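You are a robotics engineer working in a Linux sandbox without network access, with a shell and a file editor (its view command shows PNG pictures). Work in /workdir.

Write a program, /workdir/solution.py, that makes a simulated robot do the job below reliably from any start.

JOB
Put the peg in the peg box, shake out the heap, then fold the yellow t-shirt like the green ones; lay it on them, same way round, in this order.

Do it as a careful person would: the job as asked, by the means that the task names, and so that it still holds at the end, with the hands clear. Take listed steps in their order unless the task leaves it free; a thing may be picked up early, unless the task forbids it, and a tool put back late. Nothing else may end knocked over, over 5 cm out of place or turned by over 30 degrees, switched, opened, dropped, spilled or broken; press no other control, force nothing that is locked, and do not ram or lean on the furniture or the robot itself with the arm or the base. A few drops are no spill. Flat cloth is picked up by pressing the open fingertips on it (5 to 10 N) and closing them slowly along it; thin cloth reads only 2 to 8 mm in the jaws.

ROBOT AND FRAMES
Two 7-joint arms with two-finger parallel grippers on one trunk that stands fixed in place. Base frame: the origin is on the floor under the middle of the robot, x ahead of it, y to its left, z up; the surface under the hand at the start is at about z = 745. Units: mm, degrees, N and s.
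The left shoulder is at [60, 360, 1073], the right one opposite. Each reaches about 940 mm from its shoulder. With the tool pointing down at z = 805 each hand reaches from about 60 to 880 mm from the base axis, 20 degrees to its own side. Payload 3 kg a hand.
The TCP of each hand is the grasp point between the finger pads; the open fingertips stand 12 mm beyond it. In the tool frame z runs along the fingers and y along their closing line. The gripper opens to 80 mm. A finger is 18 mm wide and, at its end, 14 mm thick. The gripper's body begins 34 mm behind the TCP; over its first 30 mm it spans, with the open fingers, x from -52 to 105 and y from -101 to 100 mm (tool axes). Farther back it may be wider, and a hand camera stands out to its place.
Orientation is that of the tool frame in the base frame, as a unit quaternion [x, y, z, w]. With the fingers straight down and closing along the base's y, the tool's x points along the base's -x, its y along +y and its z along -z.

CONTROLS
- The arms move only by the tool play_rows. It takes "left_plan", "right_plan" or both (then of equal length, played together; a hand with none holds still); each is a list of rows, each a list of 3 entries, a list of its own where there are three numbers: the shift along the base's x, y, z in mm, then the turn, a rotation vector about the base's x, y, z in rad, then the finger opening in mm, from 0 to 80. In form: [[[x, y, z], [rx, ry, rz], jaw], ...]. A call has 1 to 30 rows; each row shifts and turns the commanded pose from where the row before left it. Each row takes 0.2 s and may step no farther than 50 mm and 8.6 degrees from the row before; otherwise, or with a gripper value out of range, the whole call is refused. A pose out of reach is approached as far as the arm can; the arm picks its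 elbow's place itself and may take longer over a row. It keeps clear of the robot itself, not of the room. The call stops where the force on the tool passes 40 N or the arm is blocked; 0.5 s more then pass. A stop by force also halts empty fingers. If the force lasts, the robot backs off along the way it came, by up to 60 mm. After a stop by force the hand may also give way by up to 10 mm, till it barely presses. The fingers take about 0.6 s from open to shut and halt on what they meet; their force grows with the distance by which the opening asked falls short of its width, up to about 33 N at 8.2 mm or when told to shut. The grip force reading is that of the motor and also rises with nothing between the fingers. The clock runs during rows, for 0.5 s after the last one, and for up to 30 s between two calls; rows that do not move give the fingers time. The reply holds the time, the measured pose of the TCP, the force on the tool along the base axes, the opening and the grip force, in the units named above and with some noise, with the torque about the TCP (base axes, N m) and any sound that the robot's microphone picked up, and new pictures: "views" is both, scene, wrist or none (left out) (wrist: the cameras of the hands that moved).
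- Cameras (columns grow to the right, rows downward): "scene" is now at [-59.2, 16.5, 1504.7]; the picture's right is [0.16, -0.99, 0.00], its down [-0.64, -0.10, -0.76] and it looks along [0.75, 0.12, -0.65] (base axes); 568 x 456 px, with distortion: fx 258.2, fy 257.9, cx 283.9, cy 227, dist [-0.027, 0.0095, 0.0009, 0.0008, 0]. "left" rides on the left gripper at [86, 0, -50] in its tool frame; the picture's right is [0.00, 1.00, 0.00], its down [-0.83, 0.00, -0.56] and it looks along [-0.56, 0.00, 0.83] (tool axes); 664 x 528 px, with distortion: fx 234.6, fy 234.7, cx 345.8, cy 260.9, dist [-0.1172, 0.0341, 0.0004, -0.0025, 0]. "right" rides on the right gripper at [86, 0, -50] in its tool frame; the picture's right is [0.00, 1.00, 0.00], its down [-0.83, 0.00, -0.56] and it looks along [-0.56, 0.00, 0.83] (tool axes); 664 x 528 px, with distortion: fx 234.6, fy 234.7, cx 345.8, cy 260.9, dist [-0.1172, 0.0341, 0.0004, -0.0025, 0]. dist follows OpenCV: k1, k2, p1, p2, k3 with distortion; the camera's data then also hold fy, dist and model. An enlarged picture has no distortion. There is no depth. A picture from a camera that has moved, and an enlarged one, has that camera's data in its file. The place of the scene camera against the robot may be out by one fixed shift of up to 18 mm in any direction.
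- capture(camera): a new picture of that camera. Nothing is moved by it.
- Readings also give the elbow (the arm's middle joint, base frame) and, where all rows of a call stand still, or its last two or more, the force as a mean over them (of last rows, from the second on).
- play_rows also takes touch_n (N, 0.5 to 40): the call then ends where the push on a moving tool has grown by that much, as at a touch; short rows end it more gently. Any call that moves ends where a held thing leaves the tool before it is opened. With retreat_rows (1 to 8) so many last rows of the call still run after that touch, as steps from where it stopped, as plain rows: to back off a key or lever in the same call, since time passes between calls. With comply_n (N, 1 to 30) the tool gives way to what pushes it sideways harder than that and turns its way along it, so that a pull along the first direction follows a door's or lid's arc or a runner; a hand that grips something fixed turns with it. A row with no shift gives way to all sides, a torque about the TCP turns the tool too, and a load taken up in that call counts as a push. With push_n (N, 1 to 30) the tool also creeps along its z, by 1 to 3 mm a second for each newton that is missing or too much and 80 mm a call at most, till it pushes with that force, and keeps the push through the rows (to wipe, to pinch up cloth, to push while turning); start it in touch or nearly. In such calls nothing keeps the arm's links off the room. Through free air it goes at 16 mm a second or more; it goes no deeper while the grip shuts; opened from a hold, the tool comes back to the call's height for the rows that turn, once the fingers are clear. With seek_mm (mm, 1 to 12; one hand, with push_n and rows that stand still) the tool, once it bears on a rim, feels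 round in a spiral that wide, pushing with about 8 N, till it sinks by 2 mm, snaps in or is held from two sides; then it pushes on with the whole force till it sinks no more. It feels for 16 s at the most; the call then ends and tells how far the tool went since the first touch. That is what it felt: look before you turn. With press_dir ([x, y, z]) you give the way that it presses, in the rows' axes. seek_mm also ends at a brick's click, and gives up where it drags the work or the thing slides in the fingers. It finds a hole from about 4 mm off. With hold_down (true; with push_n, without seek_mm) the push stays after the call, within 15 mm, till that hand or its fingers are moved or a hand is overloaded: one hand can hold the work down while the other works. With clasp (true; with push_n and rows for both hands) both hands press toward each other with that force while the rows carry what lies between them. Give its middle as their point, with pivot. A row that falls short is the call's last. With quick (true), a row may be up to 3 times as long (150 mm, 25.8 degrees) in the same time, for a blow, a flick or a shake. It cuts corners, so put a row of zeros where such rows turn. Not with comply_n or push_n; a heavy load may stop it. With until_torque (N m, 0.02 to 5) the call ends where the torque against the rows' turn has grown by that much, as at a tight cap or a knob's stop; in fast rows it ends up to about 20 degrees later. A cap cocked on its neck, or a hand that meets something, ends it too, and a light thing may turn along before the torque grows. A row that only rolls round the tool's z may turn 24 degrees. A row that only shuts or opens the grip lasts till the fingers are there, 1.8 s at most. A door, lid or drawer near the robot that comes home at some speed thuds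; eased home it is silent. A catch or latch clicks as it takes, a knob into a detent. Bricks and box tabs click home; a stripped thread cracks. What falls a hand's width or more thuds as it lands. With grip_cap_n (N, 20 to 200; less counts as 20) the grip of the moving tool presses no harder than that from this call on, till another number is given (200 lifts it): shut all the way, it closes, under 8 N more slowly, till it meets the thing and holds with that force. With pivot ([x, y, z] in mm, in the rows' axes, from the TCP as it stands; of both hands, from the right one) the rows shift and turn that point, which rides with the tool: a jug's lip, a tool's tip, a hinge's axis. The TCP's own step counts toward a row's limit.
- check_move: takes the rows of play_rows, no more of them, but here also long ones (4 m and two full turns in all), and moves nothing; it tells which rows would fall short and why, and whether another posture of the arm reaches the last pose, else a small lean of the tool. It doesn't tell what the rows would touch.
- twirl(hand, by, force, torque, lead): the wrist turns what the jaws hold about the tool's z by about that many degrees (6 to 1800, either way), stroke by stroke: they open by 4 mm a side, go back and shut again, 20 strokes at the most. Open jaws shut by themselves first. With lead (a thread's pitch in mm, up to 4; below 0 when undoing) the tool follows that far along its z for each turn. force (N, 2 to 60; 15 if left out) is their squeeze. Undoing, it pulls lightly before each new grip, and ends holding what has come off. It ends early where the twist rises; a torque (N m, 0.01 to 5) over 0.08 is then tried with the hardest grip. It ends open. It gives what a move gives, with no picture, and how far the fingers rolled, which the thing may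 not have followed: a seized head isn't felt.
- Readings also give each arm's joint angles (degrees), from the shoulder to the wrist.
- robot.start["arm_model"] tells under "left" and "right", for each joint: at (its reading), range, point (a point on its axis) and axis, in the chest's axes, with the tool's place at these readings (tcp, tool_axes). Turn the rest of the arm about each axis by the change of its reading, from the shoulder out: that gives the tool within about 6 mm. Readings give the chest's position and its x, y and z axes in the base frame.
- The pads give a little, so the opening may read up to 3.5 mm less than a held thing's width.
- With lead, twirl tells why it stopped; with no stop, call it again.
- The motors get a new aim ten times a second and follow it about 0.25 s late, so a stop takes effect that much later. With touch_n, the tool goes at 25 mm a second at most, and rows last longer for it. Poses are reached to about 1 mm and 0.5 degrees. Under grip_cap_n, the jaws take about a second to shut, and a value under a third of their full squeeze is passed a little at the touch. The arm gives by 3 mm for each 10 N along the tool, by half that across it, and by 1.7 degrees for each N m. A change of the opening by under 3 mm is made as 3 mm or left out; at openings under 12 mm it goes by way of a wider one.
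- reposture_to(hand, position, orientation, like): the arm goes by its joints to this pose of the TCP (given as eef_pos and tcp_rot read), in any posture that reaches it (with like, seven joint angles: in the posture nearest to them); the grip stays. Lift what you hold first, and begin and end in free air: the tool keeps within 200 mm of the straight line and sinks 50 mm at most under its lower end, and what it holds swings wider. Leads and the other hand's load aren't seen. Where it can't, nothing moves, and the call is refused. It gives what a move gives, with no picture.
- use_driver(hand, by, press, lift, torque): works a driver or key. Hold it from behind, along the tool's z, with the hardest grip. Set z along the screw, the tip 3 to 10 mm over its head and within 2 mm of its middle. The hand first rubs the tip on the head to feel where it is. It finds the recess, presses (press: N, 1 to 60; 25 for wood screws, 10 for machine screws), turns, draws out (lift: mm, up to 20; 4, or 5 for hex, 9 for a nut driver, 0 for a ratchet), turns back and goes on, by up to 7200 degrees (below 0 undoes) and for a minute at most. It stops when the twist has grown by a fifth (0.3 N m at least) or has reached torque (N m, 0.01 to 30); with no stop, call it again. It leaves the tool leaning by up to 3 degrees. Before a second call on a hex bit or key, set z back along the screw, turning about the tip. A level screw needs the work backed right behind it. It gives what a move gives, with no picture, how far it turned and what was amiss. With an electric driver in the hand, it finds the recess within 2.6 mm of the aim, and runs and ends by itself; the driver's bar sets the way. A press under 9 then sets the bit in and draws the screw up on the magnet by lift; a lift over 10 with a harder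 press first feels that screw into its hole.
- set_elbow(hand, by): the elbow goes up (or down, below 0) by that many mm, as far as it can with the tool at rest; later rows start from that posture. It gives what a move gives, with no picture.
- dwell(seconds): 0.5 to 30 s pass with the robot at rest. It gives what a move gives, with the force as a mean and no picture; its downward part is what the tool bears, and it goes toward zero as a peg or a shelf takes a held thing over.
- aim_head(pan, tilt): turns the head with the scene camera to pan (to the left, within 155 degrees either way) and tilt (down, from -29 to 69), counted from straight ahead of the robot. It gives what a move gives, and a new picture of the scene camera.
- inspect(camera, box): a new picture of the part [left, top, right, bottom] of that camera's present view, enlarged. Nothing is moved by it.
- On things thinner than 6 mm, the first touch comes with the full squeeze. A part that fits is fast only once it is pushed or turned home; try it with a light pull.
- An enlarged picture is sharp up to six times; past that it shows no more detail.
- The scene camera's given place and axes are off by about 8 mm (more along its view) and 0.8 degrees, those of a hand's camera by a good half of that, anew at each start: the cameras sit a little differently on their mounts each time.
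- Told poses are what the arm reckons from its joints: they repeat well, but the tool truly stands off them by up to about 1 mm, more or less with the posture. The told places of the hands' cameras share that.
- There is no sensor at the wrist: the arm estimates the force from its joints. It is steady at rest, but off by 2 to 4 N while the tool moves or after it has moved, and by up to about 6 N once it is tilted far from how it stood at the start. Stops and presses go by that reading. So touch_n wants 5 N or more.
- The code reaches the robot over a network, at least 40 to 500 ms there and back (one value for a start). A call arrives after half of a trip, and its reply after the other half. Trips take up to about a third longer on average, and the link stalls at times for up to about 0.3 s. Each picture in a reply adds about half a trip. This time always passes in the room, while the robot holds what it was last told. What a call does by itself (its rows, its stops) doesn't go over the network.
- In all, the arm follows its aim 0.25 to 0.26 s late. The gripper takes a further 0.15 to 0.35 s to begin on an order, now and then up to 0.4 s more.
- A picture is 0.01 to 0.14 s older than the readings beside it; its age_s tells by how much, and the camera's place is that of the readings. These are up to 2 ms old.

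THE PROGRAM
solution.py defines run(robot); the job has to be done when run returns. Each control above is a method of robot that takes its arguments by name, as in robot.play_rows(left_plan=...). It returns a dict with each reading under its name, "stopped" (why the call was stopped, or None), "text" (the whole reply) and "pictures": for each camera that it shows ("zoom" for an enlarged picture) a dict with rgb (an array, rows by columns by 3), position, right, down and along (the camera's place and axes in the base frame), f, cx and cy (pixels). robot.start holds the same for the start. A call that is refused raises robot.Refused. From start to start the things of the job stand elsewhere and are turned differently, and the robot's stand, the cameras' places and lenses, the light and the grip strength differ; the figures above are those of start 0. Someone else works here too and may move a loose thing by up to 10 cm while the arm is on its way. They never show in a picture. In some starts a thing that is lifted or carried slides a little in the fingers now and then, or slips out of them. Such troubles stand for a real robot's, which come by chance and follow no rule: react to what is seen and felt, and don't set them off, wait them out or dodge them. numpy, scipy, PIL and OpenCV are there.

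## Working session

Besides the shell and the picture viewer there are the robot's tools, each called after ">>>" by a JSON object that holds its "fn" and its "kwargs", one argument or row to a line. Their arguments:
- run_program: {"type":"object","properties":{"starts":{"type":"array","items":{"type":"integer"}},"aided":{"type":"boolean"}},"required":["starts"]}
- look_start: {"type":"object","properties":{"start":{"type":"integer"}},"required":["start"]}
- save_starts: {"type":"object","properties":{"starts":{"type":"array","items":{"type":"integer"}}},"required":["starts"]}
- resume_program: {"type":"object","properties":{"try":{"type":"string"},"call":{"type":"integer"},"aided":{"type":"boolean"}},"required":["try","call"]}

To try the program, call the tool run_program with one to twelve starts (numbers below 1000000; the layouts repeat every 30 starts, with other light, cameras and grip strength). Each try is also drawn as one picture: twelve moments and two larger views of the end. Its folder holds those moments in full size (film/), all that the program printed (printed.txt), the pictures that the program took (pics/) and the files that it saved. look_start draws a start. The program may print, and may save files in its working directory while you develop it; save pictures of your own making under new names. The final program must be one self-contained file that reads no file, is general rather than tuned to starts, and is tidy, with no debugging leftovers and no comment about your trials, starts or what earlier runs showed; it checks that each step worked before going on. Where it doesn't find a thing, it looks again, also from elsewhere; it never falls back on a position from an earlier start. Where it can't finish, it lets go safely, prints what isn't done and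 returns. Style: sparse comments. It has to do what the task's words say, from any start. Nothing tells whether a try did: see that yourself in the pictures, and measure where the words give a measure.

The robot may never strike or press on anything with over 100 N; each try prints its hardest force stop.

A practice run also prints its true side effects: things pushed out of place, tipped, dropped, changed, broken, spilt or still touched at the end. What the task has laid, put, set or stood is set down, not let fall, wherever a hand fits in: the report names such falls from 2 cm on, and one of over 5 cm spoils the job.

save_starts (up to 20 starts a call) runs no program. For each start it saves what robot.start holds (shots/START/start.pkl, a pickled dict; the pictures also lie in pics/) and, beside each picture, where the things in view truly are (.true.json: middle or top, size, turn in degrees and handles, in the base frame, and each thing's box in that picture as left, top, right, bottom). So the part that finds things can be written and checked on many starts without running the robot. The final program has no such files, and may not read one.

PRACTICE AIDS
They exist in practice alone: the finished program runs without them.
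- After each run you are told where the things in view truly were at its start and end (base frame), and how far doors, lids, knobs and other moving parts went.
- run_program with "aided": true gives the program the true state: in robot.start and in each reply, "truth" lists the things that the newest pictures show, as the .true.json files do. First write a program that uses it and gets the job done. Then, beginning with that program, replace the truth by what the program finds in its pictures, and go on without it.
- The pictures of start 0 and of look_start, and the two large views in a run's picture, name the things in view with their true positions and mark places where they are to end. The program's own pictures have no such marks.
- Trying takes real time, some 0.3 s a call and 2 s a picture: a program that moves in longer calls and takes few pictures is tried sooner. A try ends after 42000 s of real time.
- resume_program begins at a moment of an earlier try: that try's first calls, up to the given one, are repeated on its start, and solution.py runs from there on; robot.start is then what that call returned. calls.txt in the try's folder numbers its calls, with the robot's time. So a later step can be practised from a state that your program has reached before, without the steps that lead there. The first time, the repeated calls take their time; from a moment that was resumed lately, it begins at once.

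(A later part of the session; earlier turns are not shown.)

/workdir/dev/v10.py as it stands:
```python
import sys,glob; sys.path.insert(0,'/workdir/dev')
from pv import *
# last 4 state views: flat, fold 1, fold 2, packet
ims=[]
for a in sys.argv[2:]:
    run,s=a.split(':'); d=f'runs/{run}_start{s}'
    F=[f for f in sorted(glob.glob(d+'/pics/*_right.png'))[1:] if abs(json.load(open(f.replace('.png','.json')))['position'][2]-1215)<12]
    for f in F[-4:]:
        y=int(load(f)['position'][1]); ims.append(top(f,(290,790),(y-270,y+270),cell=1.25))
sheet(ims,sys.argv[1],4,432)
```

```bash
cd /workdir; cat dev/p5_fold.py
```

```text
def fold_side(arms, cloth, frame, side, half, pull):
    """Fold one side in along a line that far from the middle, after pulling the shirt toward that side.
    The left hand takes the sleeve, the right one the end of the hem."""
    out, yaw, inset = side * frame.u, frame.angle - 180, 4 * min(arms.misses, 3)
    waist = frame.at(0, 35 - LENGTH)
    spot = {"left": sleeve_tip(cloth, frame, side) - (12 + 2 * inset) * out - 6 * frame.v,
            "right": waist + (cloth.edge(waist, out) - 6 - inset) * out}
    spots = {h: (spot[h], yaw, (0, 0)) for h in HANDS}
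    # A finger that closes outward takes the cloth from farther in.
    gathered = {"left": 25 if side > 0 else 39, "right": 19}
    radius = {h: (spot[h] - frame.origin) @ out - half - gathered[h] for h in HANDS}
    if side < 0:
        spots["left"] = spot["left"] - 4 * out, yaw - 60, 12 * toward(yaw - 60)
        arms.move({"left": pose_at("left", frame.at(60, -105), TABLE + 130, yaw - 60),
                   "right": pose_at("right", spot["right"], TABLE + 100, yaw)})
    if not pinch(arms, spots):
        return False
    yaws = {h: arms.pose(h)[3] for h in HANDS}

    def on_arc(hand, angle, lean=0):
        c, s = toward(angle)
        xy = spot[hand] + (pull + radius[hand] * (c - 1)) * out
        return tips_at(hand, xy, TABLE + 3 + 0.8 * radius[hand] * s + angle / 16, yaws[hand], lean * out)

    steps = [{"left": on_arc("left", a, 30 - a / 12) if side < 0 else on_arc("left", min(a, 140), -min(a / 6, 24)),
              "right": on_arc("right", a)} for a in (50, 80, 110, 140, 162, 180)]
    if pull:
        steps[:1] = [{h: shifted(on_arc(h, 32 if h == "left" else 55), by * out) for h in HANDS} for by in (-pull, 18)]
    arms.move(*steps, speed=45)
    if side > 0 and arms.arrived:
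        let_go(arms, {"right": -out}, 30)
        arms.move({"right": pose_at("right", (540, arms.pose("right")[1] - 400), TABLE + 240, yaw), "speed": 110},
                  {"left": on_arc("left", 160, 5), "speed": 45}, {"left": on_arc("left", 180, 20), "speed": 45})
    put_down(arms, -out)
    return True


def lift_shoulders(arms, cloth, ahead, gap):
    """Take the shoulders beside the collar and try the grip with a small lift."""
    misses = arms.misses
    lines = {h: ahead.at(-SIDE[h] * (gap - 4) / 2, 80) for h in HANDS}
    back = {h: np.clip(cloth.edge(lines[h], -ahead.v), 55, 78) - 14 - 5 * min(misses, 3) for h in HANDS}
    if pinch(arms, spots_abreast({h: lines[h] - back[h] * ahead.v for h in HANDS}, 5), least=1.6):
        raised = arms.move(abreast(ahead, 20, TABLE + 20, gap, 5), abreast(ahead, 28, TABLE + 70, gap), speed=45)
        if raised and all(arms.holds(h, 1.3) for h in HANDS):
            return True
        arms.move(abreast(ahead, 8, TABLE + 8, gap), speed=45)
        arms.misses = misses + 1
    put_down(arms, -ahead.v)
    return False


def fold_length(arms, cloth, frame):
    """Fold the shoulders over onto the hem."""
    ahead, gap = Frame(frame.origin, frame.angle - 180), 144
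    if not lift_shoulders(arms, cloth, ahead, gap):
        return False
    # Lifting the shoulders draws the hem nearer, to where both hands can take it later.
    aside = {h: ahead.at(-SIDE[h] * gap / 2, LENGTH)[1] - SHOULDER[h][1] for h in HANDS}
    reach = min(SHOULDER[h][0] + math.sqrt(728 ** 2 - aside[h] ** 2) for h in HANDS)
    slide = np.clip(ahead.at(0, LENGTH)[0] - reach, 0, 120)
    hem = LENGTH - slide
    rise = abreast(ahead, 20 + max(0, 40 - 2 * slide), TABLE + max(90, 55 + 1.27 * slide), gap)
    onward = abreast(ahead, hem - 280, TABLE + 150, gap), abreast(ahead, hem - 170, TABLE + 165, gap)
    if arms.move(rise, *onward, speed=45, views="wrist"):
        seen = Cloth(arms.picture("right"), ahead.at(0, hem))
        found = hem - 100 + np.median([seen.edge(ahead.at(u, hem - 100), ahead.v) for u in (-60, -30, 0, 30, 60)])
        note(arms, "hem", slide, hem, found)
        over = Frame(ahead.at(6, found if abs(found - hem) < 70 else hem), ahead.angle)
        way = ((-107, 135, -4), (-54, 90, -8), (-31, 50, -11), (-24, 20, -13))
        if arms.move(*(abreast(over, v, TABLE + z, gap, pitch) for v, z, pitch in way), speed=45):
            # The fingers stroke the collar flat as they leave.
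            let_go(arms, dict.fromkeys(HANDS, ahead.v), 32, 40, -3)
    put_down(arms, ahead.v)
    return True


def fold(arms, area, cloth, frame, pile):
    """Fold the flat shirt to the pile's size. Gives its outline, and whether each fold came out straight."""
    half, excess, done = pile.width / 2 - 3, 0, []
    # The left hand must reach the right sleeve afterwards.
    short = dist(frame.at(-235, -105), SHOULDER["left"][:2]) - 815
    pull = min(short, area.left - 183 - frame.origin[1], 120)
    for _ in range(12):
        side = -1 if done else 1
        pull = pull if side > 0 and pull > 15 else 0
        if len(done) == 2:
            if fold_length(arms, cloth, frame):
                return view_cloth(arms, frame.at(0, -0.6 * LENGTH), TABLE + 10), True
        elif fold_side(arms, cloth, frame, side, half - excess / 2, pull):
            done.append(side)
            frame = Frame(frame.at(side * 8 + pull, 0), frame.angle)
        put_down(arms)
        cloth = view_cloth(arms, frame.at(0, -LENGTH / 2))
        frame, misfit = fit_shirt(cloth, frame, done)
        creases = np.array([cloth.edge(frame.at(0, v), s * frame.u) for s in done for v in (-60, -130, -210, -300, -400)])
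        note(arms, "folded", done, pull, frame.origin, frame.angle, misfit, creases)
        if misfit > 10 or (np.abs(creases - half - 8) > 23).any() or arms.misses > 3:
            break
        excess = creases.mean() - half - 4 if done else 0
    return cloth, False


def view_pile(arms, about):
    for shift in ((0, 0), (0, 0), (60, -120), (0, 240), (-150, -120)):
        about = np.add(about, shift)
        pile = find_pile(arms.look("left", about, 400, also={"right": rest("right"), "jaw": {"left": 80}}))
        if pile and pile.whole and pile.mark is not None:
            arms.obstacles["pile"] = pile, PILE_TOP
            return pile
        about = pile.centre if pile else about
    raise Stuck("the green t-shirts can't be seen")


def is_neat(packet, pile):
    excess = packet.width - pile.width, packet.length - pile.length
    return packet.front_up and packet.square and min(excess) > -13 and max(excess) < 24


def carry(arms, area, packet, there):
    """Take the folded shirt by its collar end, let it hang, and lay it down from its fold on, with its middle there."""
    here, gap = packet.frame, 140
    lines = {h: here.at(-SIDE[h] * gap / 2, 0) for h in HANDS}
    # The grip must reach the hem, which lies hidden under the shoulders; the far fingers stand on the table.
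    edge = np.mean([packet.cloth.edge(lines[h], here.v) for h in HANDS])
    grip = np.clip(0.43 * LENGTH - packet.length / 2, edge - 35, edge - 20)
    opening = round(2 * (edge - grip)) + 10
    if not pinch(arms, spots_abreast({h: lines[h] + grip * here.v for h in HANDS}, -10, area), opening, 2):
        put_down(arms, opening=opening)
        return False
    note(arms, "grip")
    gap += 4
    drop, end = grip + packet.length / 2 - 16, grip - 3
    low, top = arms.floor(here.origin), arms.floor(there.origin)
    hanging = abreast(here, grip - 130, PILE_TOP + drop + 60, gap)
    if arms.move(abreast(here, grip - 20, low + 90, gap), abreast(here, grip - 110, low + drop + 10, gap), hanging, speed=45):
        note(arms, "lifted")
        arc = ((1.05, 1.0), (0.75, 0.85), (0.45, 0.6), (0.2, 0.3), (0.07, 0.1), (0, 0))
        way = [(end - drop - 10, PILE_TOP + drop + 50)] * 2 + [(end - back * drop, top + 12 + up * drop) for back, up in arc]
        for splay in (4, 9, 14):
            laid = arms.move(*(abreast(there, v, z, gap, splay=splay) for v, z in way), speed=45)
            if laid or not all(map(arms.holds, HANDS)):
                break
        if min(arms.pose(h)[2] for h in HANDS) > top + 80:
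            arms.move(hanging, speed=45)
    put_down(arms, there.v, opening)
    return True


def stack(arms, area, cloth, pile):
    """Lay the folded shirt on the pile. Gives its outline, and whether it lies there neatly."""
    packet = Packet(cloth)
    home = packet.frame
    for _ in range(5):
        note(arms, "packet", packet.frame.origin, packet.frame.angle, packet.width, packet.length, packet.square, packet.front_up)
        if not is_neat(packet, pile):
            break
        pile = view_pile(arms, pile.centre)
        if carry(arms, area, packet, pile.frame()):
            first = [{h: arms.raised(h, PILE_TOP + 120) for h in HANDS}]
            pic = arms.look("left", pile.centre, 400, first=first, also={"right": rest("right"), "jaw": dict.fromkeys(HANDS, 80)})
            cloth = Cloth(pic, pile.centre, PILE_TOP + 10)
            if cloth.area > 8000:
                packet = Packet(cloth)
                u, v = pile.frame().local(cloth.pts)
                beyond = np.r_[u.max(), -u.min(), v.max(), -v.min()] - np.repeat([pile.width, pile.length], 2) / 2
                note(arms, "stacked", pile.frame().local(packet.frame.origin), packet.frame.angle - pile.frame().angle, packet.width, packet.length, packet.square, beyond)
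                bare = pile.covers(cloth.plan.points(ndi.binary_opening(cloth.plan.green())), 110).sum() * cloth.plan.cell ** 2
                note(arms, "bare", bare)
                if is_neat(packet, pile) and np.abs(beyond - 2).max() < 21 and bare < 7000:
                    return cloth, True
                arms.tidy()
                if pile.covers(packet.frame.origin, 60) and not (is_neat(packet, pile) and carry(arms, area, packet, home)):
                    break
        cloth = view_cloth(arms, home.origin, TABLE + 10)
        packet = Packet(cloth)
    return cloth, False


def do_job(arms, todo):
    pics = {camera: arms.picture(camera) for camera in (*HANDS, "scene")}
    box = find_box(pics["left"]) or find_box(pics["scene"])
    box = stow_peg(arms, box.centre if box else arms.pose("left")[:2])
    arms.obstacles["box"] = box, BOX_TOP
    todo.pop(0)

    pile = find_pile(arms.picture("left")) or find_pile(pics["scene"])
    pile = view_pile(arms, pile.centre if pile else box.centre)
    area = Area(table_corner(arms.picture("left"), pics["scene"])[0], table_corner(pics["right"], pics["scene"])[1], box, pile)
    note(arms, "area", area.near, area.left, area.middle, area.collar, pile.centre, pile.width, pile.length)
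    heap = Cloth(arms.picture("right"), area.middle + (120, -80), TABLE + 40)
    for _ in range(4):
        heap = view_cloth(arms, heap.pts.mean(0) if heap.area > 5000 else area.middle, TABLE + 25, 380)
        if open_heap(arms, area, heap):
            break
    cloth = view_cloth(arms, area.middle)
    for _ in range(4):
        cloth, frame = flatten(arms, area, cloth)
        del todo[:-2]
        cloth, folded = fold(arms, area, cloth, frame, pile)
        if folded:
            cloth, stacked = stack(arms, area, cloth, pile)
            if stacked:
                todo.clear()
                return
        note(arms, "again")
    raise Stuck("the t-shirt doesn't come out neat")


def run(robot):
    arms = Arms(robot)
    todo = ["put the peg in its box", "shake out the heap", "fold the t-shirt", "lay it on the green ones"]
    try:
        do_job(arms, todo)
    except (Stuck, robot.Refused) as reason:
        put_down(arms)
        print(f"Not done: {', '.join(todo)} ({reason}).")
```

```bash
cd /workdir; python3 dev/v10.py out/b.png 036:508 036:482 036:496; cat runs/036_start508/calls.txt | cut -c1-100 | tr '\n' ';'; cat dev/v9.py
```

```text
1 1.9 s play_rows;2 4.4 s play_rows;3 5.5 s play_rows;4 9.8 s play_rows;5 12.1 s play_rows;6 13.3 s play_rows;7 15.0 s play_rows;8 17.4 s play_rows;9 20.9 s play_rows;10 22.8 s play_rows;11 24.1 s play_rows;12 26.1 s play_rows;13 28.0 s play_rows;14 29.6 s play_rows;15 32.0 s play_rows;16 33.8 s reposture_to;17 37.4 s play_rows;18 43.8 s play_rows;19 45.6 s play_rows;20 48.5 s play_rows;21 52.3 s play_rows;22 55.8 s play_rows;23 60.3 s play_rows;24 67.6 s play_rows;25 70.8 s play_rows;26 73.4 s play_rows;27 74.7 s play_rows;28 76.8 s play_rows;29 79.4 s play_rows;30 88.0 s play_rows;31 89.9 s play_rows;32 91.3 s play_rows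;33 97.1 s play_rows;34 99.0 s play_rows;35 102.2 s play_rows;36 103.6 s reposture_to;37 106.0 s play_rows;38 107.9 s play_rows;39 111.5 s play_rows;40 117.2 s play_rows;41 119.8 s play_rows;42 122.7 s play_rows;43 131.2 s play_rows;44 137.2 s play_rows;45 139.8 s play_rows;46 143.0 s play_rows;47 147.0 s play_rows;48 159.8 s play_rows;49 164.2 s play_rows;50 169.6 s play_rows;51 172.0 s play_rows;52 174.4 s play_rows;53 176.3 s reposture_to;54 179.4 s play_rows;55 183.6 s play_rows;56 186.8 s play_rows;57 193.2 s play_rows;58 196.8 s play_rows;59 198.7 s play_rows;60 201.5 s play_rows;61 203.2 s reposture_to;62 206.0 s play_rows;63 208.9 s play_rows;64 227.0 s play_rows;65 230.8 s play_rows;66 233.3 s play_rows;67 236.7 s play_rows;68 238.4 s reposture_to;69 242.2 s play_rows;70 250.2 s play_rows;71 252.1 s play_rows;72 255.0 s play_rows;73 258.1 s play_rows;74 260.3 s play_rows;75 263.7 s play_rows;76 266.4 s play_rows;77 269.6 s play_rows;78 278.3 s play_rows;79 281.3 s play_rows;80 286.6 s play_rows;81 289.6 s play_rows;82 292.4 s play_rows;import sys,glob; sys.path.insert(0,'/workdir/dev')
from pv import *
# out cols run:start:from:count  -- the state views (right hand, 470 high)
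ims=[]
for a in sys.argv[3:]:
    run,s,k,n=a.split(':'); d=f'runs/{run}_start{s}'
    F=[f for f in sorted(glob.glob(d+'/pics/*_right.png'))[1:] if abs(json.load(open(f.replace('.png','.json')))['position'][2]-1215)<12]
    for i,f in list(enumerate(F))[int(k)-1:][:int(n)]:
        y=int(load(f)['position'][1]); im=top(f,(340,820),(y-330,y+330),cell=1.5)
        ims.append(im)
c=int(sys.argv[2]); sheet(ims,sys.argv[1],c,1760//c)
```

View /workdir/out/b.png

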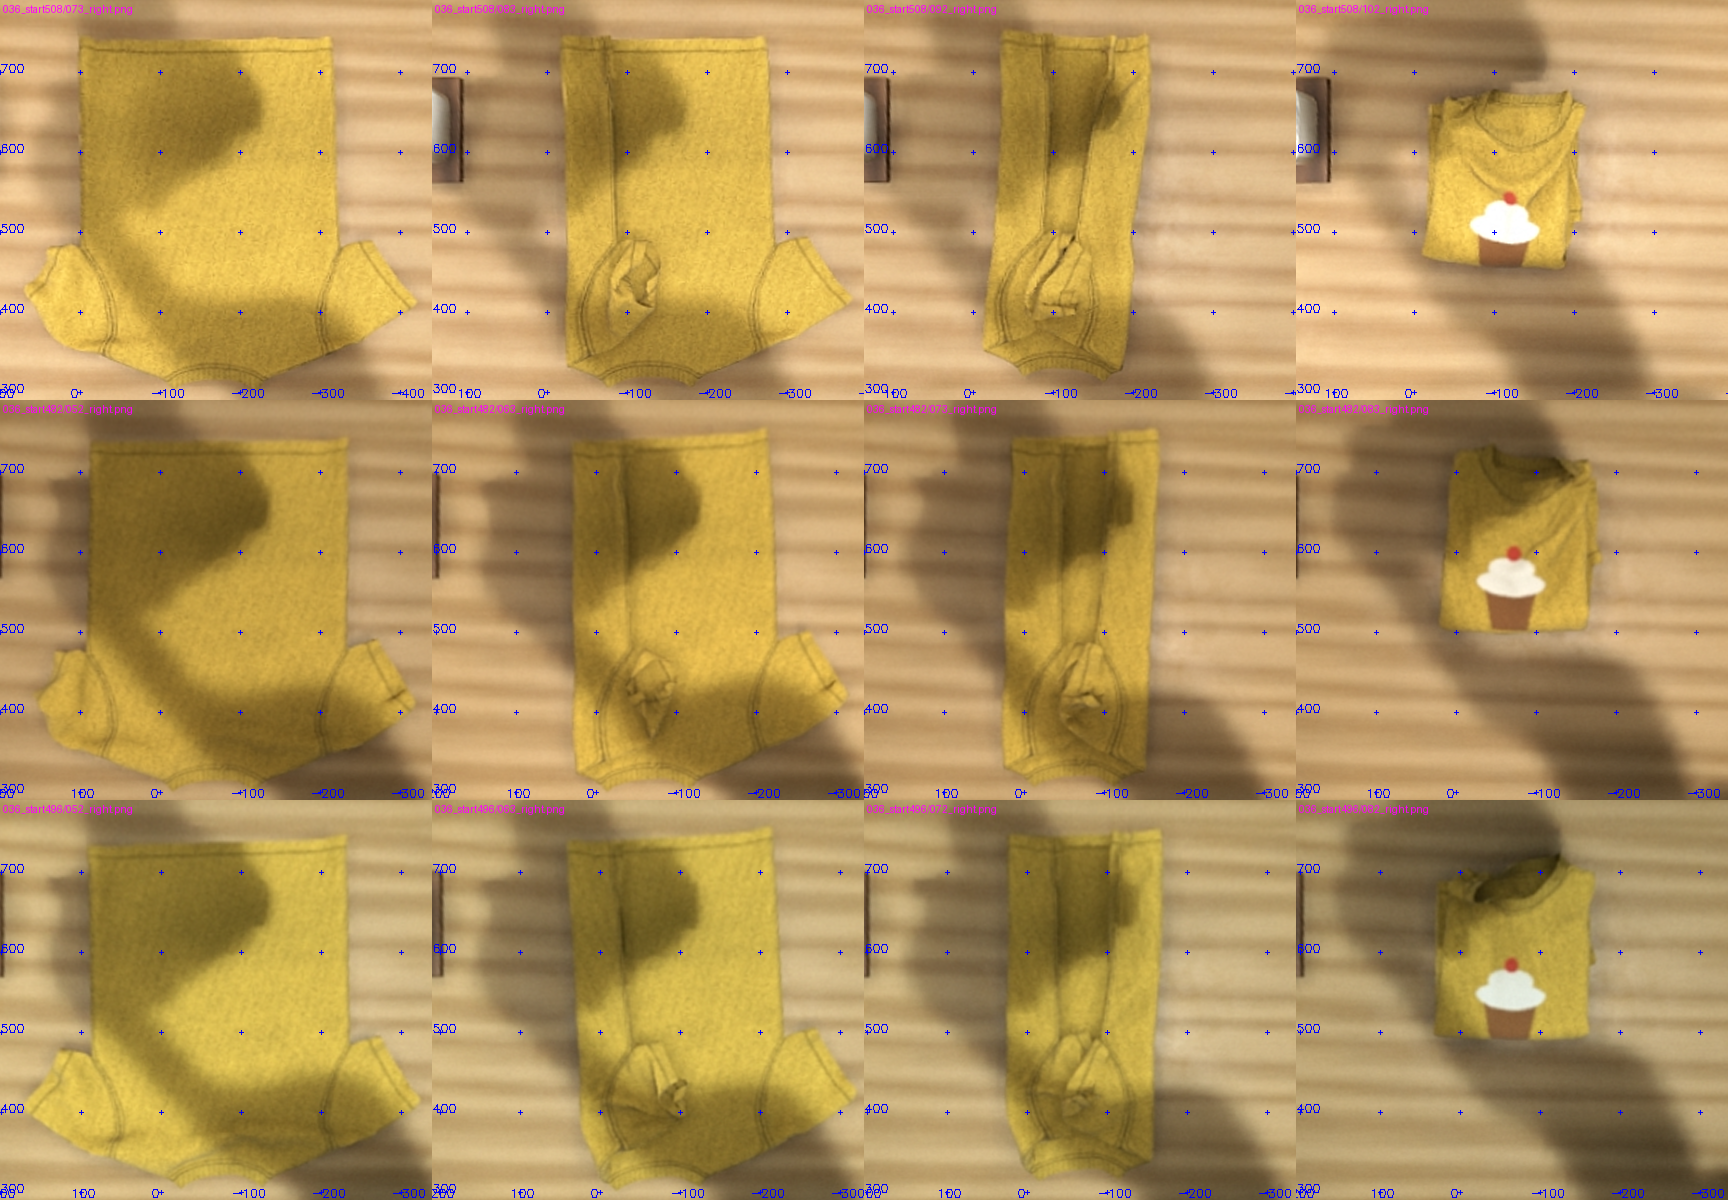

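View /workdir/runs/036_start508/film.png

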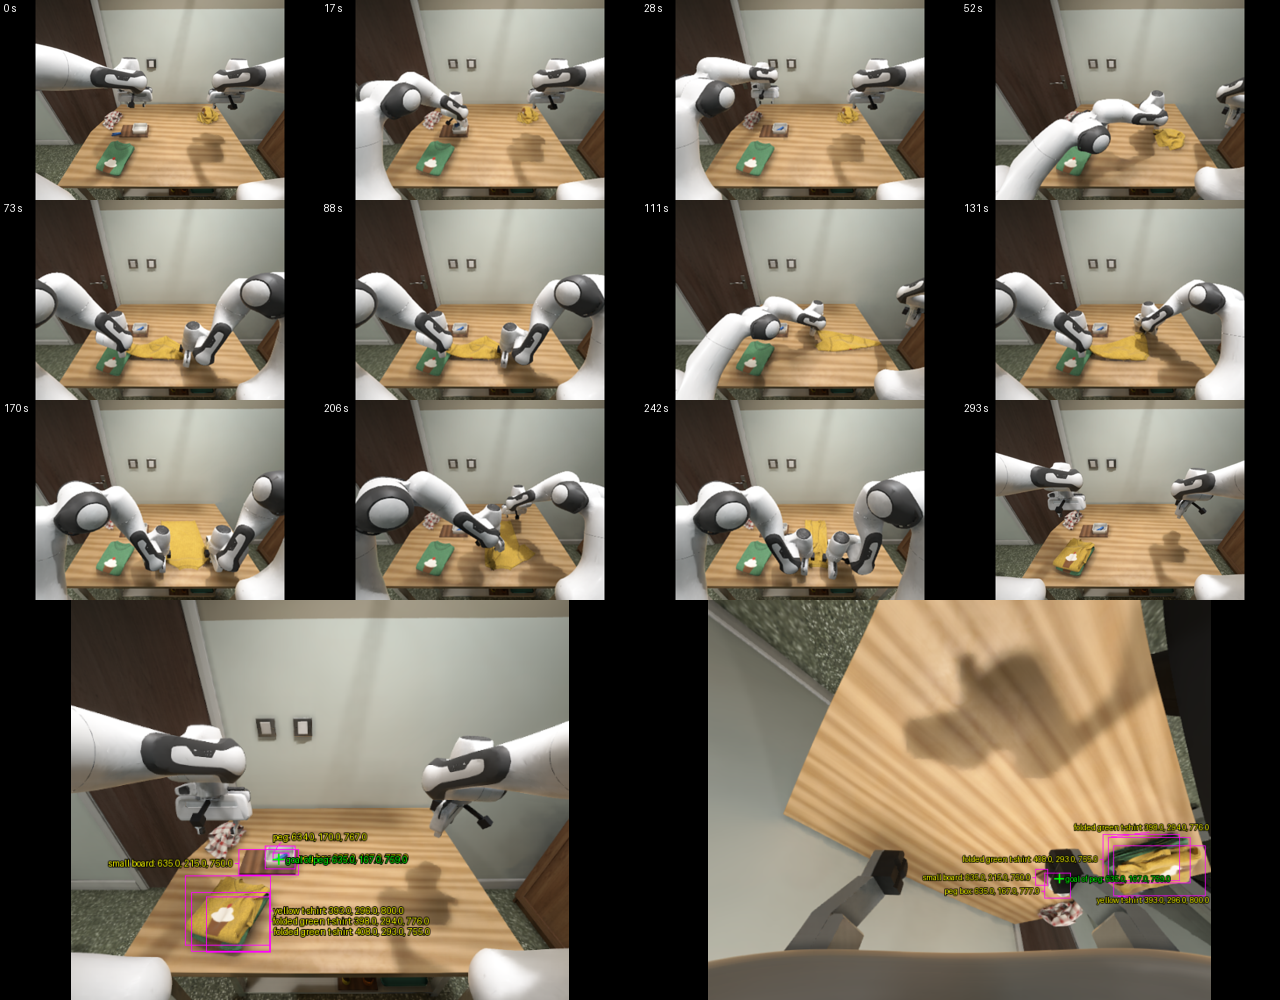

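```bash
cd /workdir; cat dev/p1_arms.py; cat dev/dbg.py dev/e6.py; cat dev/mk.sh dev/final.sh
```

```text
"""Put the peg in its box, shake out the yellow t-shirt, fold it and lay it on the green ones."""
import math

import cv2
import numpy as np
from scipy import ndimage as ndi
from scipy.optimize import least_squares
from scipy.spatial.transform import Rotation as Rot

HANDS = ("left", "right")
SIDE = {"left": 1, "right": -1}
SHOULDER = {h: np.array([60.0, 360.0 * SIDE[h], 1073.0]) for h in HANDS}
DOWN = Rot.from_quat([0, 1, 0, 0])
TABLE = 745.0
PILE_TOP, BOX_TOP = TABLE + 42, TABLE + 57
LENGTH, HALF = 423.0, 158.0  # the flat t-shirt's length and half its width
PATIENCE = 1200.0  # seconds
TIP = 12.0
SWIVEL = {"left": 0, "right": 22}
UNDERSIDE = np.array([[x, y, -33] for x in (-52, -10, 32) for y in range(-100, 101, 25)]
                     + [[x, y, -33] for x in (60, 85, 105) for y in (-25, 0, 25)])


def unit(v):
    v = np.asarray(v, float)
    return v / max(np.linalg.norm(v), 1e-9)


def dist(a, b):
    return float(np.linalg.norm(np.subtract(a, b)))


def heading(v):
    return math.degrees(math.atan2(v[1], v[0]))


def toward(deg):
    return np.array([math.cos(math.radians(deg)), math.sin(math.radians(deg))])


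def nearest(angle, to, period=360.0):
    return to + (angle - to + period / 2) % period - period / 2


def rotation(pose):
    """A pose is x, y, z, yaw and the lean of the fingertips toward x and y."""
    return Rot.from_rotvec(np.radians([pose[5], -pose[4], 0])) * Rot.from_euler("z", pose[3], degrees=True) * DOWN


def stretch_of(hand, pose):
    """Distance from shoulder to wrist; the arm is straight at 719 mm."""
    z = rotation(pose).apply([0, 0, 1])
    d = pose[:3] - 207 * z - SHOULDER[hand]
    return np.linalg.norm(d - 88 * unit(d - (d @ z) * z))


def pose_at(hand, xy, z, yaw, lean=(0, 0), level=False):
    """The pose, leaned outward or inward as the reach requires; level keeps both fingers at one height."""
    pose = np.array([xy[0], xy[1], z, yaw, lean[0], lean[1]], float)
    out = unit(pose[:2] - SHOULDER[hand][:2])
    if level:
        out = toward(nearest(yaw, heading(out), 180))
    for _ in range(40):
        stretch = stretch_of(hand, pose)
        if 228 < stretch < 706 or np.linalg.norm(pose[4:]) > (30 if level else 52):
            break
        pose[4:] += 2 * out * np.sign(stretch - 500)
    return pose


def tips_at(hand, xy, z, yaw, lean=(0, 0), opening=0, level=False):
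    """The pose with the fingertips at xy and their lowest edge at height z."""
    pose = pose_at(hand, xy, z + TIP, yaw, lean, level)
    x, y, along = rotation(pose).as_matrix().T
    pose[:3] = np.r_[xy, z + 9 * abs(x[2]) + (opening / 2 + 14) * abs(y[2])] - TIP * along
    return pose


def within(hand, xy, reach):
    """The point, drawn toward the shoulder where it lies farther off than that."""
    out = xy - SHOULDER[hand][:2]
    return SHOULDER[hand][:2] + min(reach, np.linalg.norm(out)) * unit(out)


def shifted(pose, xy=(0, 0), z=0):
    return pose + np.r_[xy, z, 0, 0, 0]


def mid_yaw(hand, xy):
    """The middle of the wrist's range."""
    return heading(xy[:2] - SHOULDER[hand][:2]) - 45 * SIDE[hand]


def easy_yaw(hand, xy, yaw, period=180):
    return nearest(yaw, mid_yaw(hand, xy), period)


class Stuck(Exception):
    """The job can't go on."""


class Arms:
    def __init__(self, robot):
        self.robot = robot
        self.last = robot.start
        self.jaw = {h: min(80.0, self.opening(h)) for h in HANDS}
        self.mount = dict.fromkeys(HANDS)
        self.tint = {camera: table_tint(pic) for camera, pic in self.last["pictures"].items()}
        self.arrived = True
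        self.obstacles = {}
        self.misses = 0

    def opening(self, hand):
        return self.last[hand + "_opening"]

    def pose(self, hand):
        p = np.array(self.last[hand + "_eef_pos"], float)
        rot = Rot.from_quat(self.last[hand + "_tcp_rot"])
        z = rot.apply([0, 0, 1])
        lean = unit(z[:2]) * math.degrees(math.acos(np.clip(-z[2], -1, 1)))
        x = Rot.from_rotvec(np.radians([-lean[1], lean[0], 0])).apply(rot.apply([-1, 0, 0]))
        return np.array([*p, easy_yaw(hand, p, heading(x), 360), *lean])

    def picture(self, camera):
        """A picture from the last reply; the place of a hand's camera is corrected."""
        pic = dict(self.last["pictures"][camera], tint=self.tint[camera])
        if camera in HANDS:
            if self.mount[camera] is None and self.opening(camera) > 70:
                self.mount[camera] = mount_error(pic, self.pose(camera), self.opening(camera))
            if self.mount[camera] is not None:
                pic["position"] = pic["position"] + rotation(self.pose(camera)).apply(self.mount[camera])
        return pic

    def look(self, hand, xy, height, yaw=0, first=(), also=None):
        step = {hand: viewpoint(hand, xy, height, yaw), **(also or {})}
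        self.move(*first, step, {"wait": 1}, views="wrist")
        return self.picture(hand)

    def holds(self, hand, least=0.6):
        return self.jaw[hand] == 0 and self.opening(hand) > least

    def tidy(self):
        """Keep the elbows up and a little outward, where the arms pass each other best."""
        for hand, swivel in SWIVEL.items():
            joints = list(self.last[hand + "_joint angles"])
            if abs(swivel - joints[2]) > 12:
                bearing = -SIDE[hand] * heading(self.pose(hand)[:2] - SHOULDER[hand][:2])
                like = [bearing - 0.85 * swivel, float(np.clip(joints[1], -15, 45)), swivel, joints[3], 0, *joints[5:]]
                try:
                    self.last = self.robot.reposture_to(hand=hand, position=self.last[hand + "_eef_pos"],
                                                        orientation=self.last[hand + "_tcp_rot"], like=like)
                except self.robot.Refused:
                    pass

    def raised(self, hand, z):
        pose = self.pose(hand)
        pose[2] = max(pose[2], z)
        return pose

    def floor(self, xy, margin=0):
        """The height of the table, or of what stands on it."""
        z = np.full(np.shape(xy)[:-1], TABLE)
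        for rect, top in self.obstacles.values():
            z = np.where(rect.covers(xy, margin), np.maximum(z, top), z)
        return z

    def sunk(self, pose):
        """By how much the gripper's body or its camera would be too low."""
        pts = pose[:3] + rotation(pose).apply(UNDERSIDE)
        return max(0, (np.maximum(self.floor(pts[:, :2], 10) + 2, TABLE + 9) - pts[:, 2]).max())

    def feasible(self, hand, pose):
        pose = pose_at(hand, pose, pose[2], pose[3], pose[4:])
        return shifted(pose, z=self.sunk(pose))

    def move(self, *steps, speed=80.0, **options):
        """Each step maps hands to poses; it may also hold 'jaw', 'speed' and 'wait'."""
        hands = [h for h in HANDS if any(h in s or h in s.get("jaw", {}) for s in steps)]
        now = {h: self.pose(h) for h in hands}
        plans = {h: [] for h in hands}
        for step in steps:
            self.jaw.update(step.get("jaw", {}))
            goal = {h: self.feasible(h, step[h]) if h in step else now[h] for h in hands}
            v = step.get("speed", speed)
            n = step.get("wait", 1)
            for h in hands:
                d = goal[h] - now[h]
                turn = abs(d[3]) + np.linalg.norm(d[4:]) * 1.5
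                n = max(n, math.ceil(np.linalg.norm(d[:3]) / v), math.ceil(turn / (18 if v > 48 else 8)))
            for h in hands:
                way = list(np.linspace(now[h], goal[h], n + 1))
                if v <= 48:
                    way[1:-1] = [self.feasible(h, pose) for pose in way[1:-1]]
                for a, b in zip(way, way[1:]):
                    turn = (rotation(b) * rotation(a).inv()).as_rotvec()
                    plans[h].append([(b - a)[:3].tolist(), np.round(turn, 9).tolist(), float(self.jaw[h])])
            now = goal
        self.play(plans, **options)
        self.arrived = all(dist(self.pose(h)[:3], now[h][:3]) < 12 for h in hands)
        return self.arrived

    def play(self, plans, views=None, **options):
        n = len(next(iter(plans.values())))
        for i in range(0, n, 30):
            call = {h + "_plan": rows[i:i + 30] for h, rows in plans.items()}
            if any(np.linalg.norm(r[0]) > 49.5 or np.linalg.norm(r[1]) > 0.148 for rows in call.values() for r in rows):
                call["quick"] = True
            if views:
                call["views"] = views
            self.last = self.robot.play_rows(**call, **options)
            if self.last["stopped"] or "out of reach" in self.last["text"]:
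                break



import time, traceback
T0 = time.time()
np.set_printoptions(precision=0, suppress=True, linewidth=200)
def log(*a):
    with open("log.txt", "a") as f:
        print(*a, file=f)
def truth(rep, name):
    return [t for t in rep.get("truth", []) if t["name"] == name]

class Spy:
    def __init__(self, robot):
        self._r = robot; self.start = robot.start; self.Refused = robot.Refused; self.n = 0
        log("T0", T0)
    def __getattr__(self, name):
        def call(**kw):
            self.n += 1
            rep = getattr(self._r, name)(**kw)
            hs = [h for h in HANDS if h + "_plan" in kw]
            who = "/".join(f.name for f in traceback.extract_stack()[-7:-1] if f.name not in ("move", "play", "run", "<module>", "main"))
            s = f"#{self.n} +{time.time()-T0:.0f} t={rep.get('t')} [{who}] {name if name != 'play_rows' else ''} " + " ".join(f"{k}={v}" for k, v in kw.items() if "plan" not in k)
            if hs: s += f" rows={len(kw[hs[0]+'_plan'])}"
            for h in hs if name == "play_rows" else []:
                s += f" | {h[0]} {np.array(rep[h+'_eef_pos'][:2])} {rep[h+'_eef_pos'][2]} o={rep[h+'_opening']} F={np.array(rep[h+'_wrist_force'])} q={[int(v) for v in rep[h+'_joint angles']]}"
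            extra = [l for l in rep["text"].split("\n") if not l.startswith(("t:", "left_", "right_", "chest", "head pan", "left joints", "right joints", "pictures", "stops so far")) and l]
            if extra and name not in ("capture", "inspect"): s += f" TEXT {extra}"
            t = truth(rep, "yellow t-shirt")
            if t:
                s += "\n      T " + str([[int(v) for v in p] for p in t[0]["own_corners"] + [t[0]["neck"]]]) + " size " + str([round(dist(t[0]["corners"][i][:2], t[0]["corners"][i - 1][:2])) for i in range(4)]) + str({k: v for k, v in t[0].items() if k not in ("name", "own_corners", "neck", "corners", "centre", "box")})
            log(s)
            return rep
        return call


ARMS = []
def note(arms, what, *values):
    ARMS[:] = [arms]
    log("NOTE", what, *[np.round(v, 1).tolist() if not isinstance(v, (str, bool, np.bool_, type(None))) else v for v in values])
    if arms.last["t"] > LIMIT.get(what, 1500) or what in ("state", "again", "folded") and time.time() - T0 > REAL:
        raise Stuck("time cap " + what)

LIMIT = {}; REAL = 9000
real_pinch_pose = pinch_pose
def pinch_pose(arms, hand, xy, yaw, lean, opening):
    p = real_pinch_pose(arms, hand, xy, yaw, lean, opening)
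    log("   PP", hand[0], np.round(xy), round(yaw), np.round(lean), "->", None if p is None else (round(float(p[2]), 1), round(p[3] - yaw), np.round(p[4:]).astype(int).tolist()))
    return p
job = run
def run(robot):
    R = Spy(robot)
    job(R)
    R.inspect(camera="scene", box=[100, 120, 460, 420])
cd /workdir; cat dev/p1_arms.py dev/p2_vision.py > dev/base.py
cat dev/p1_arms.py dev/p2_vision.py dev/p3_peg.py dev/p4_cloth.py dev/p5_fold.py "$@" > solution.py; python3 -c "import solution"
cd /workdir; cat dev/p1_arms.py dev/p2_vision.py dev/p3_peg.py dev/p4_cloth.py dev/p5_fold.py | grep -v '^ *note(arms' | python3 -c "
import sys,re
sys.stdout.write(re.sub(r'\n{4,}','\n\n\n',sys.stdin.read()))" > solution.py; python3 -c "import solution"; wc -l solution.py; md5sum solution.py
```

```bash
cd /workdir; python3 - <<'E'
import glob,re
for d in sorted(glob.glob('runs/034_*')+glob.glob('runs/036_*')):
    L=[l.split() for l in open(d+'/calls.txt')]
    t=[0]+[float(l[1]) for l in L]
    print(d[5:],len(L),round(t[-1]),[(i+1-len(L),round(t[i+1]-t[i],1)) for i in range(len(L)) if t[i+1]-t[i]>9.5][-6:])
E
cat runs/036_start508/pics/083_right.json | head -c 900
```

```text
034_start420 67 252 [(-34, 13.0), (-27, 17.8), (-18, 17.6)]
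034_start426 68 203 [(-20, 13.6)]
034_start428 73 261 [(-44, 10.2), (-35, 12.9), (-29, 17.9)]
034_start430 120 421 [(-88, 13.0), (-82, 13.5), (-4, 13.7)]
034_start431 67 223 [(-20, 13.5)]
034_start432 72 276 [(-28, 9.6), (-19, 10.3), (-13, 13.6)]
034_start433 68 245 [(-45, 9.7), (-36, 13.1), (-30, 10.4)]
034_start435 68 255 [(-45, 17.4), (-36, 12.9), (-20, 17.5), (-14, 13.3), (-4, 13.1)]
034_start436 68 242 [(-45, 10.0), (-30, 17.5), (-14, 13.3)]
034_start437 67 239 [(-35, 12.9), (-29, 13.6), (-20, 14.4), (-14, 10.7)]
034_start440 151 569 [(-90, 13.4), (-71, 13.3), (-61, 17.4), (-42, 9.6), (-35, 17.4), (-28, 14.0)]
034_start441 74 239 [(-13, 13.2), (-4, 13.7)]
036_start482 68 216 [(-13, 13.1)]
036_start489 69 252 [(-41, 13.4), (-19, 13.3), (-4, 13.1)]
036_start494 70 254 [(-37, 14.2), (-4, 9.9)]
036_start496 67 237 [(-35, 13.0), (-28, 13.4), (-19, 13.3)]
036_start498 94 390 [(-71, 17.9), (-55, 17.2), (-46, 17.5), (-39, 12.7), (-34, 17.5), (-18, 17.7)]
036_start502 68 231 [(-36, 13.6), (-30, 17.7)]
036_start503 66 231 [(-34, 13.1), (-18, 14.2), (-12, 13.5), (-4, 13.9)]
036_start505 68 256 [(-30, 9.9), (-20, 14.0), (-4, 13.5)]
036_start506 268 941 [(-223, 13.1), (-202, 12.8), (-35, 13.7), (-19, 12.8), (-13, 13.3), (-4, 13.4)]
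036_start507 67 248 [(-35, 14.0)]
036_start508 82 292 [(-34, 12.8), (-18, 18.1)]
036_start509 69 248 [(-34, 13.7), (-28, 13.5), (-18, 17.8)]
{"position": [525.6, -126.3, 1215.8], "right": [-0.005, 1.0, -0.0058], "down": [0.9543, 0.0065, 0.2988], "along": [0.2989, -0.0041, -0.9543], "f": 234.6, "cx": 345.8, "cy": 260.9, "fy": 234.7, "dist": [-0.1172, 0.0341, 0.0004, -0.0025, 0], "model": "radial", "age_s": 0.043}
```

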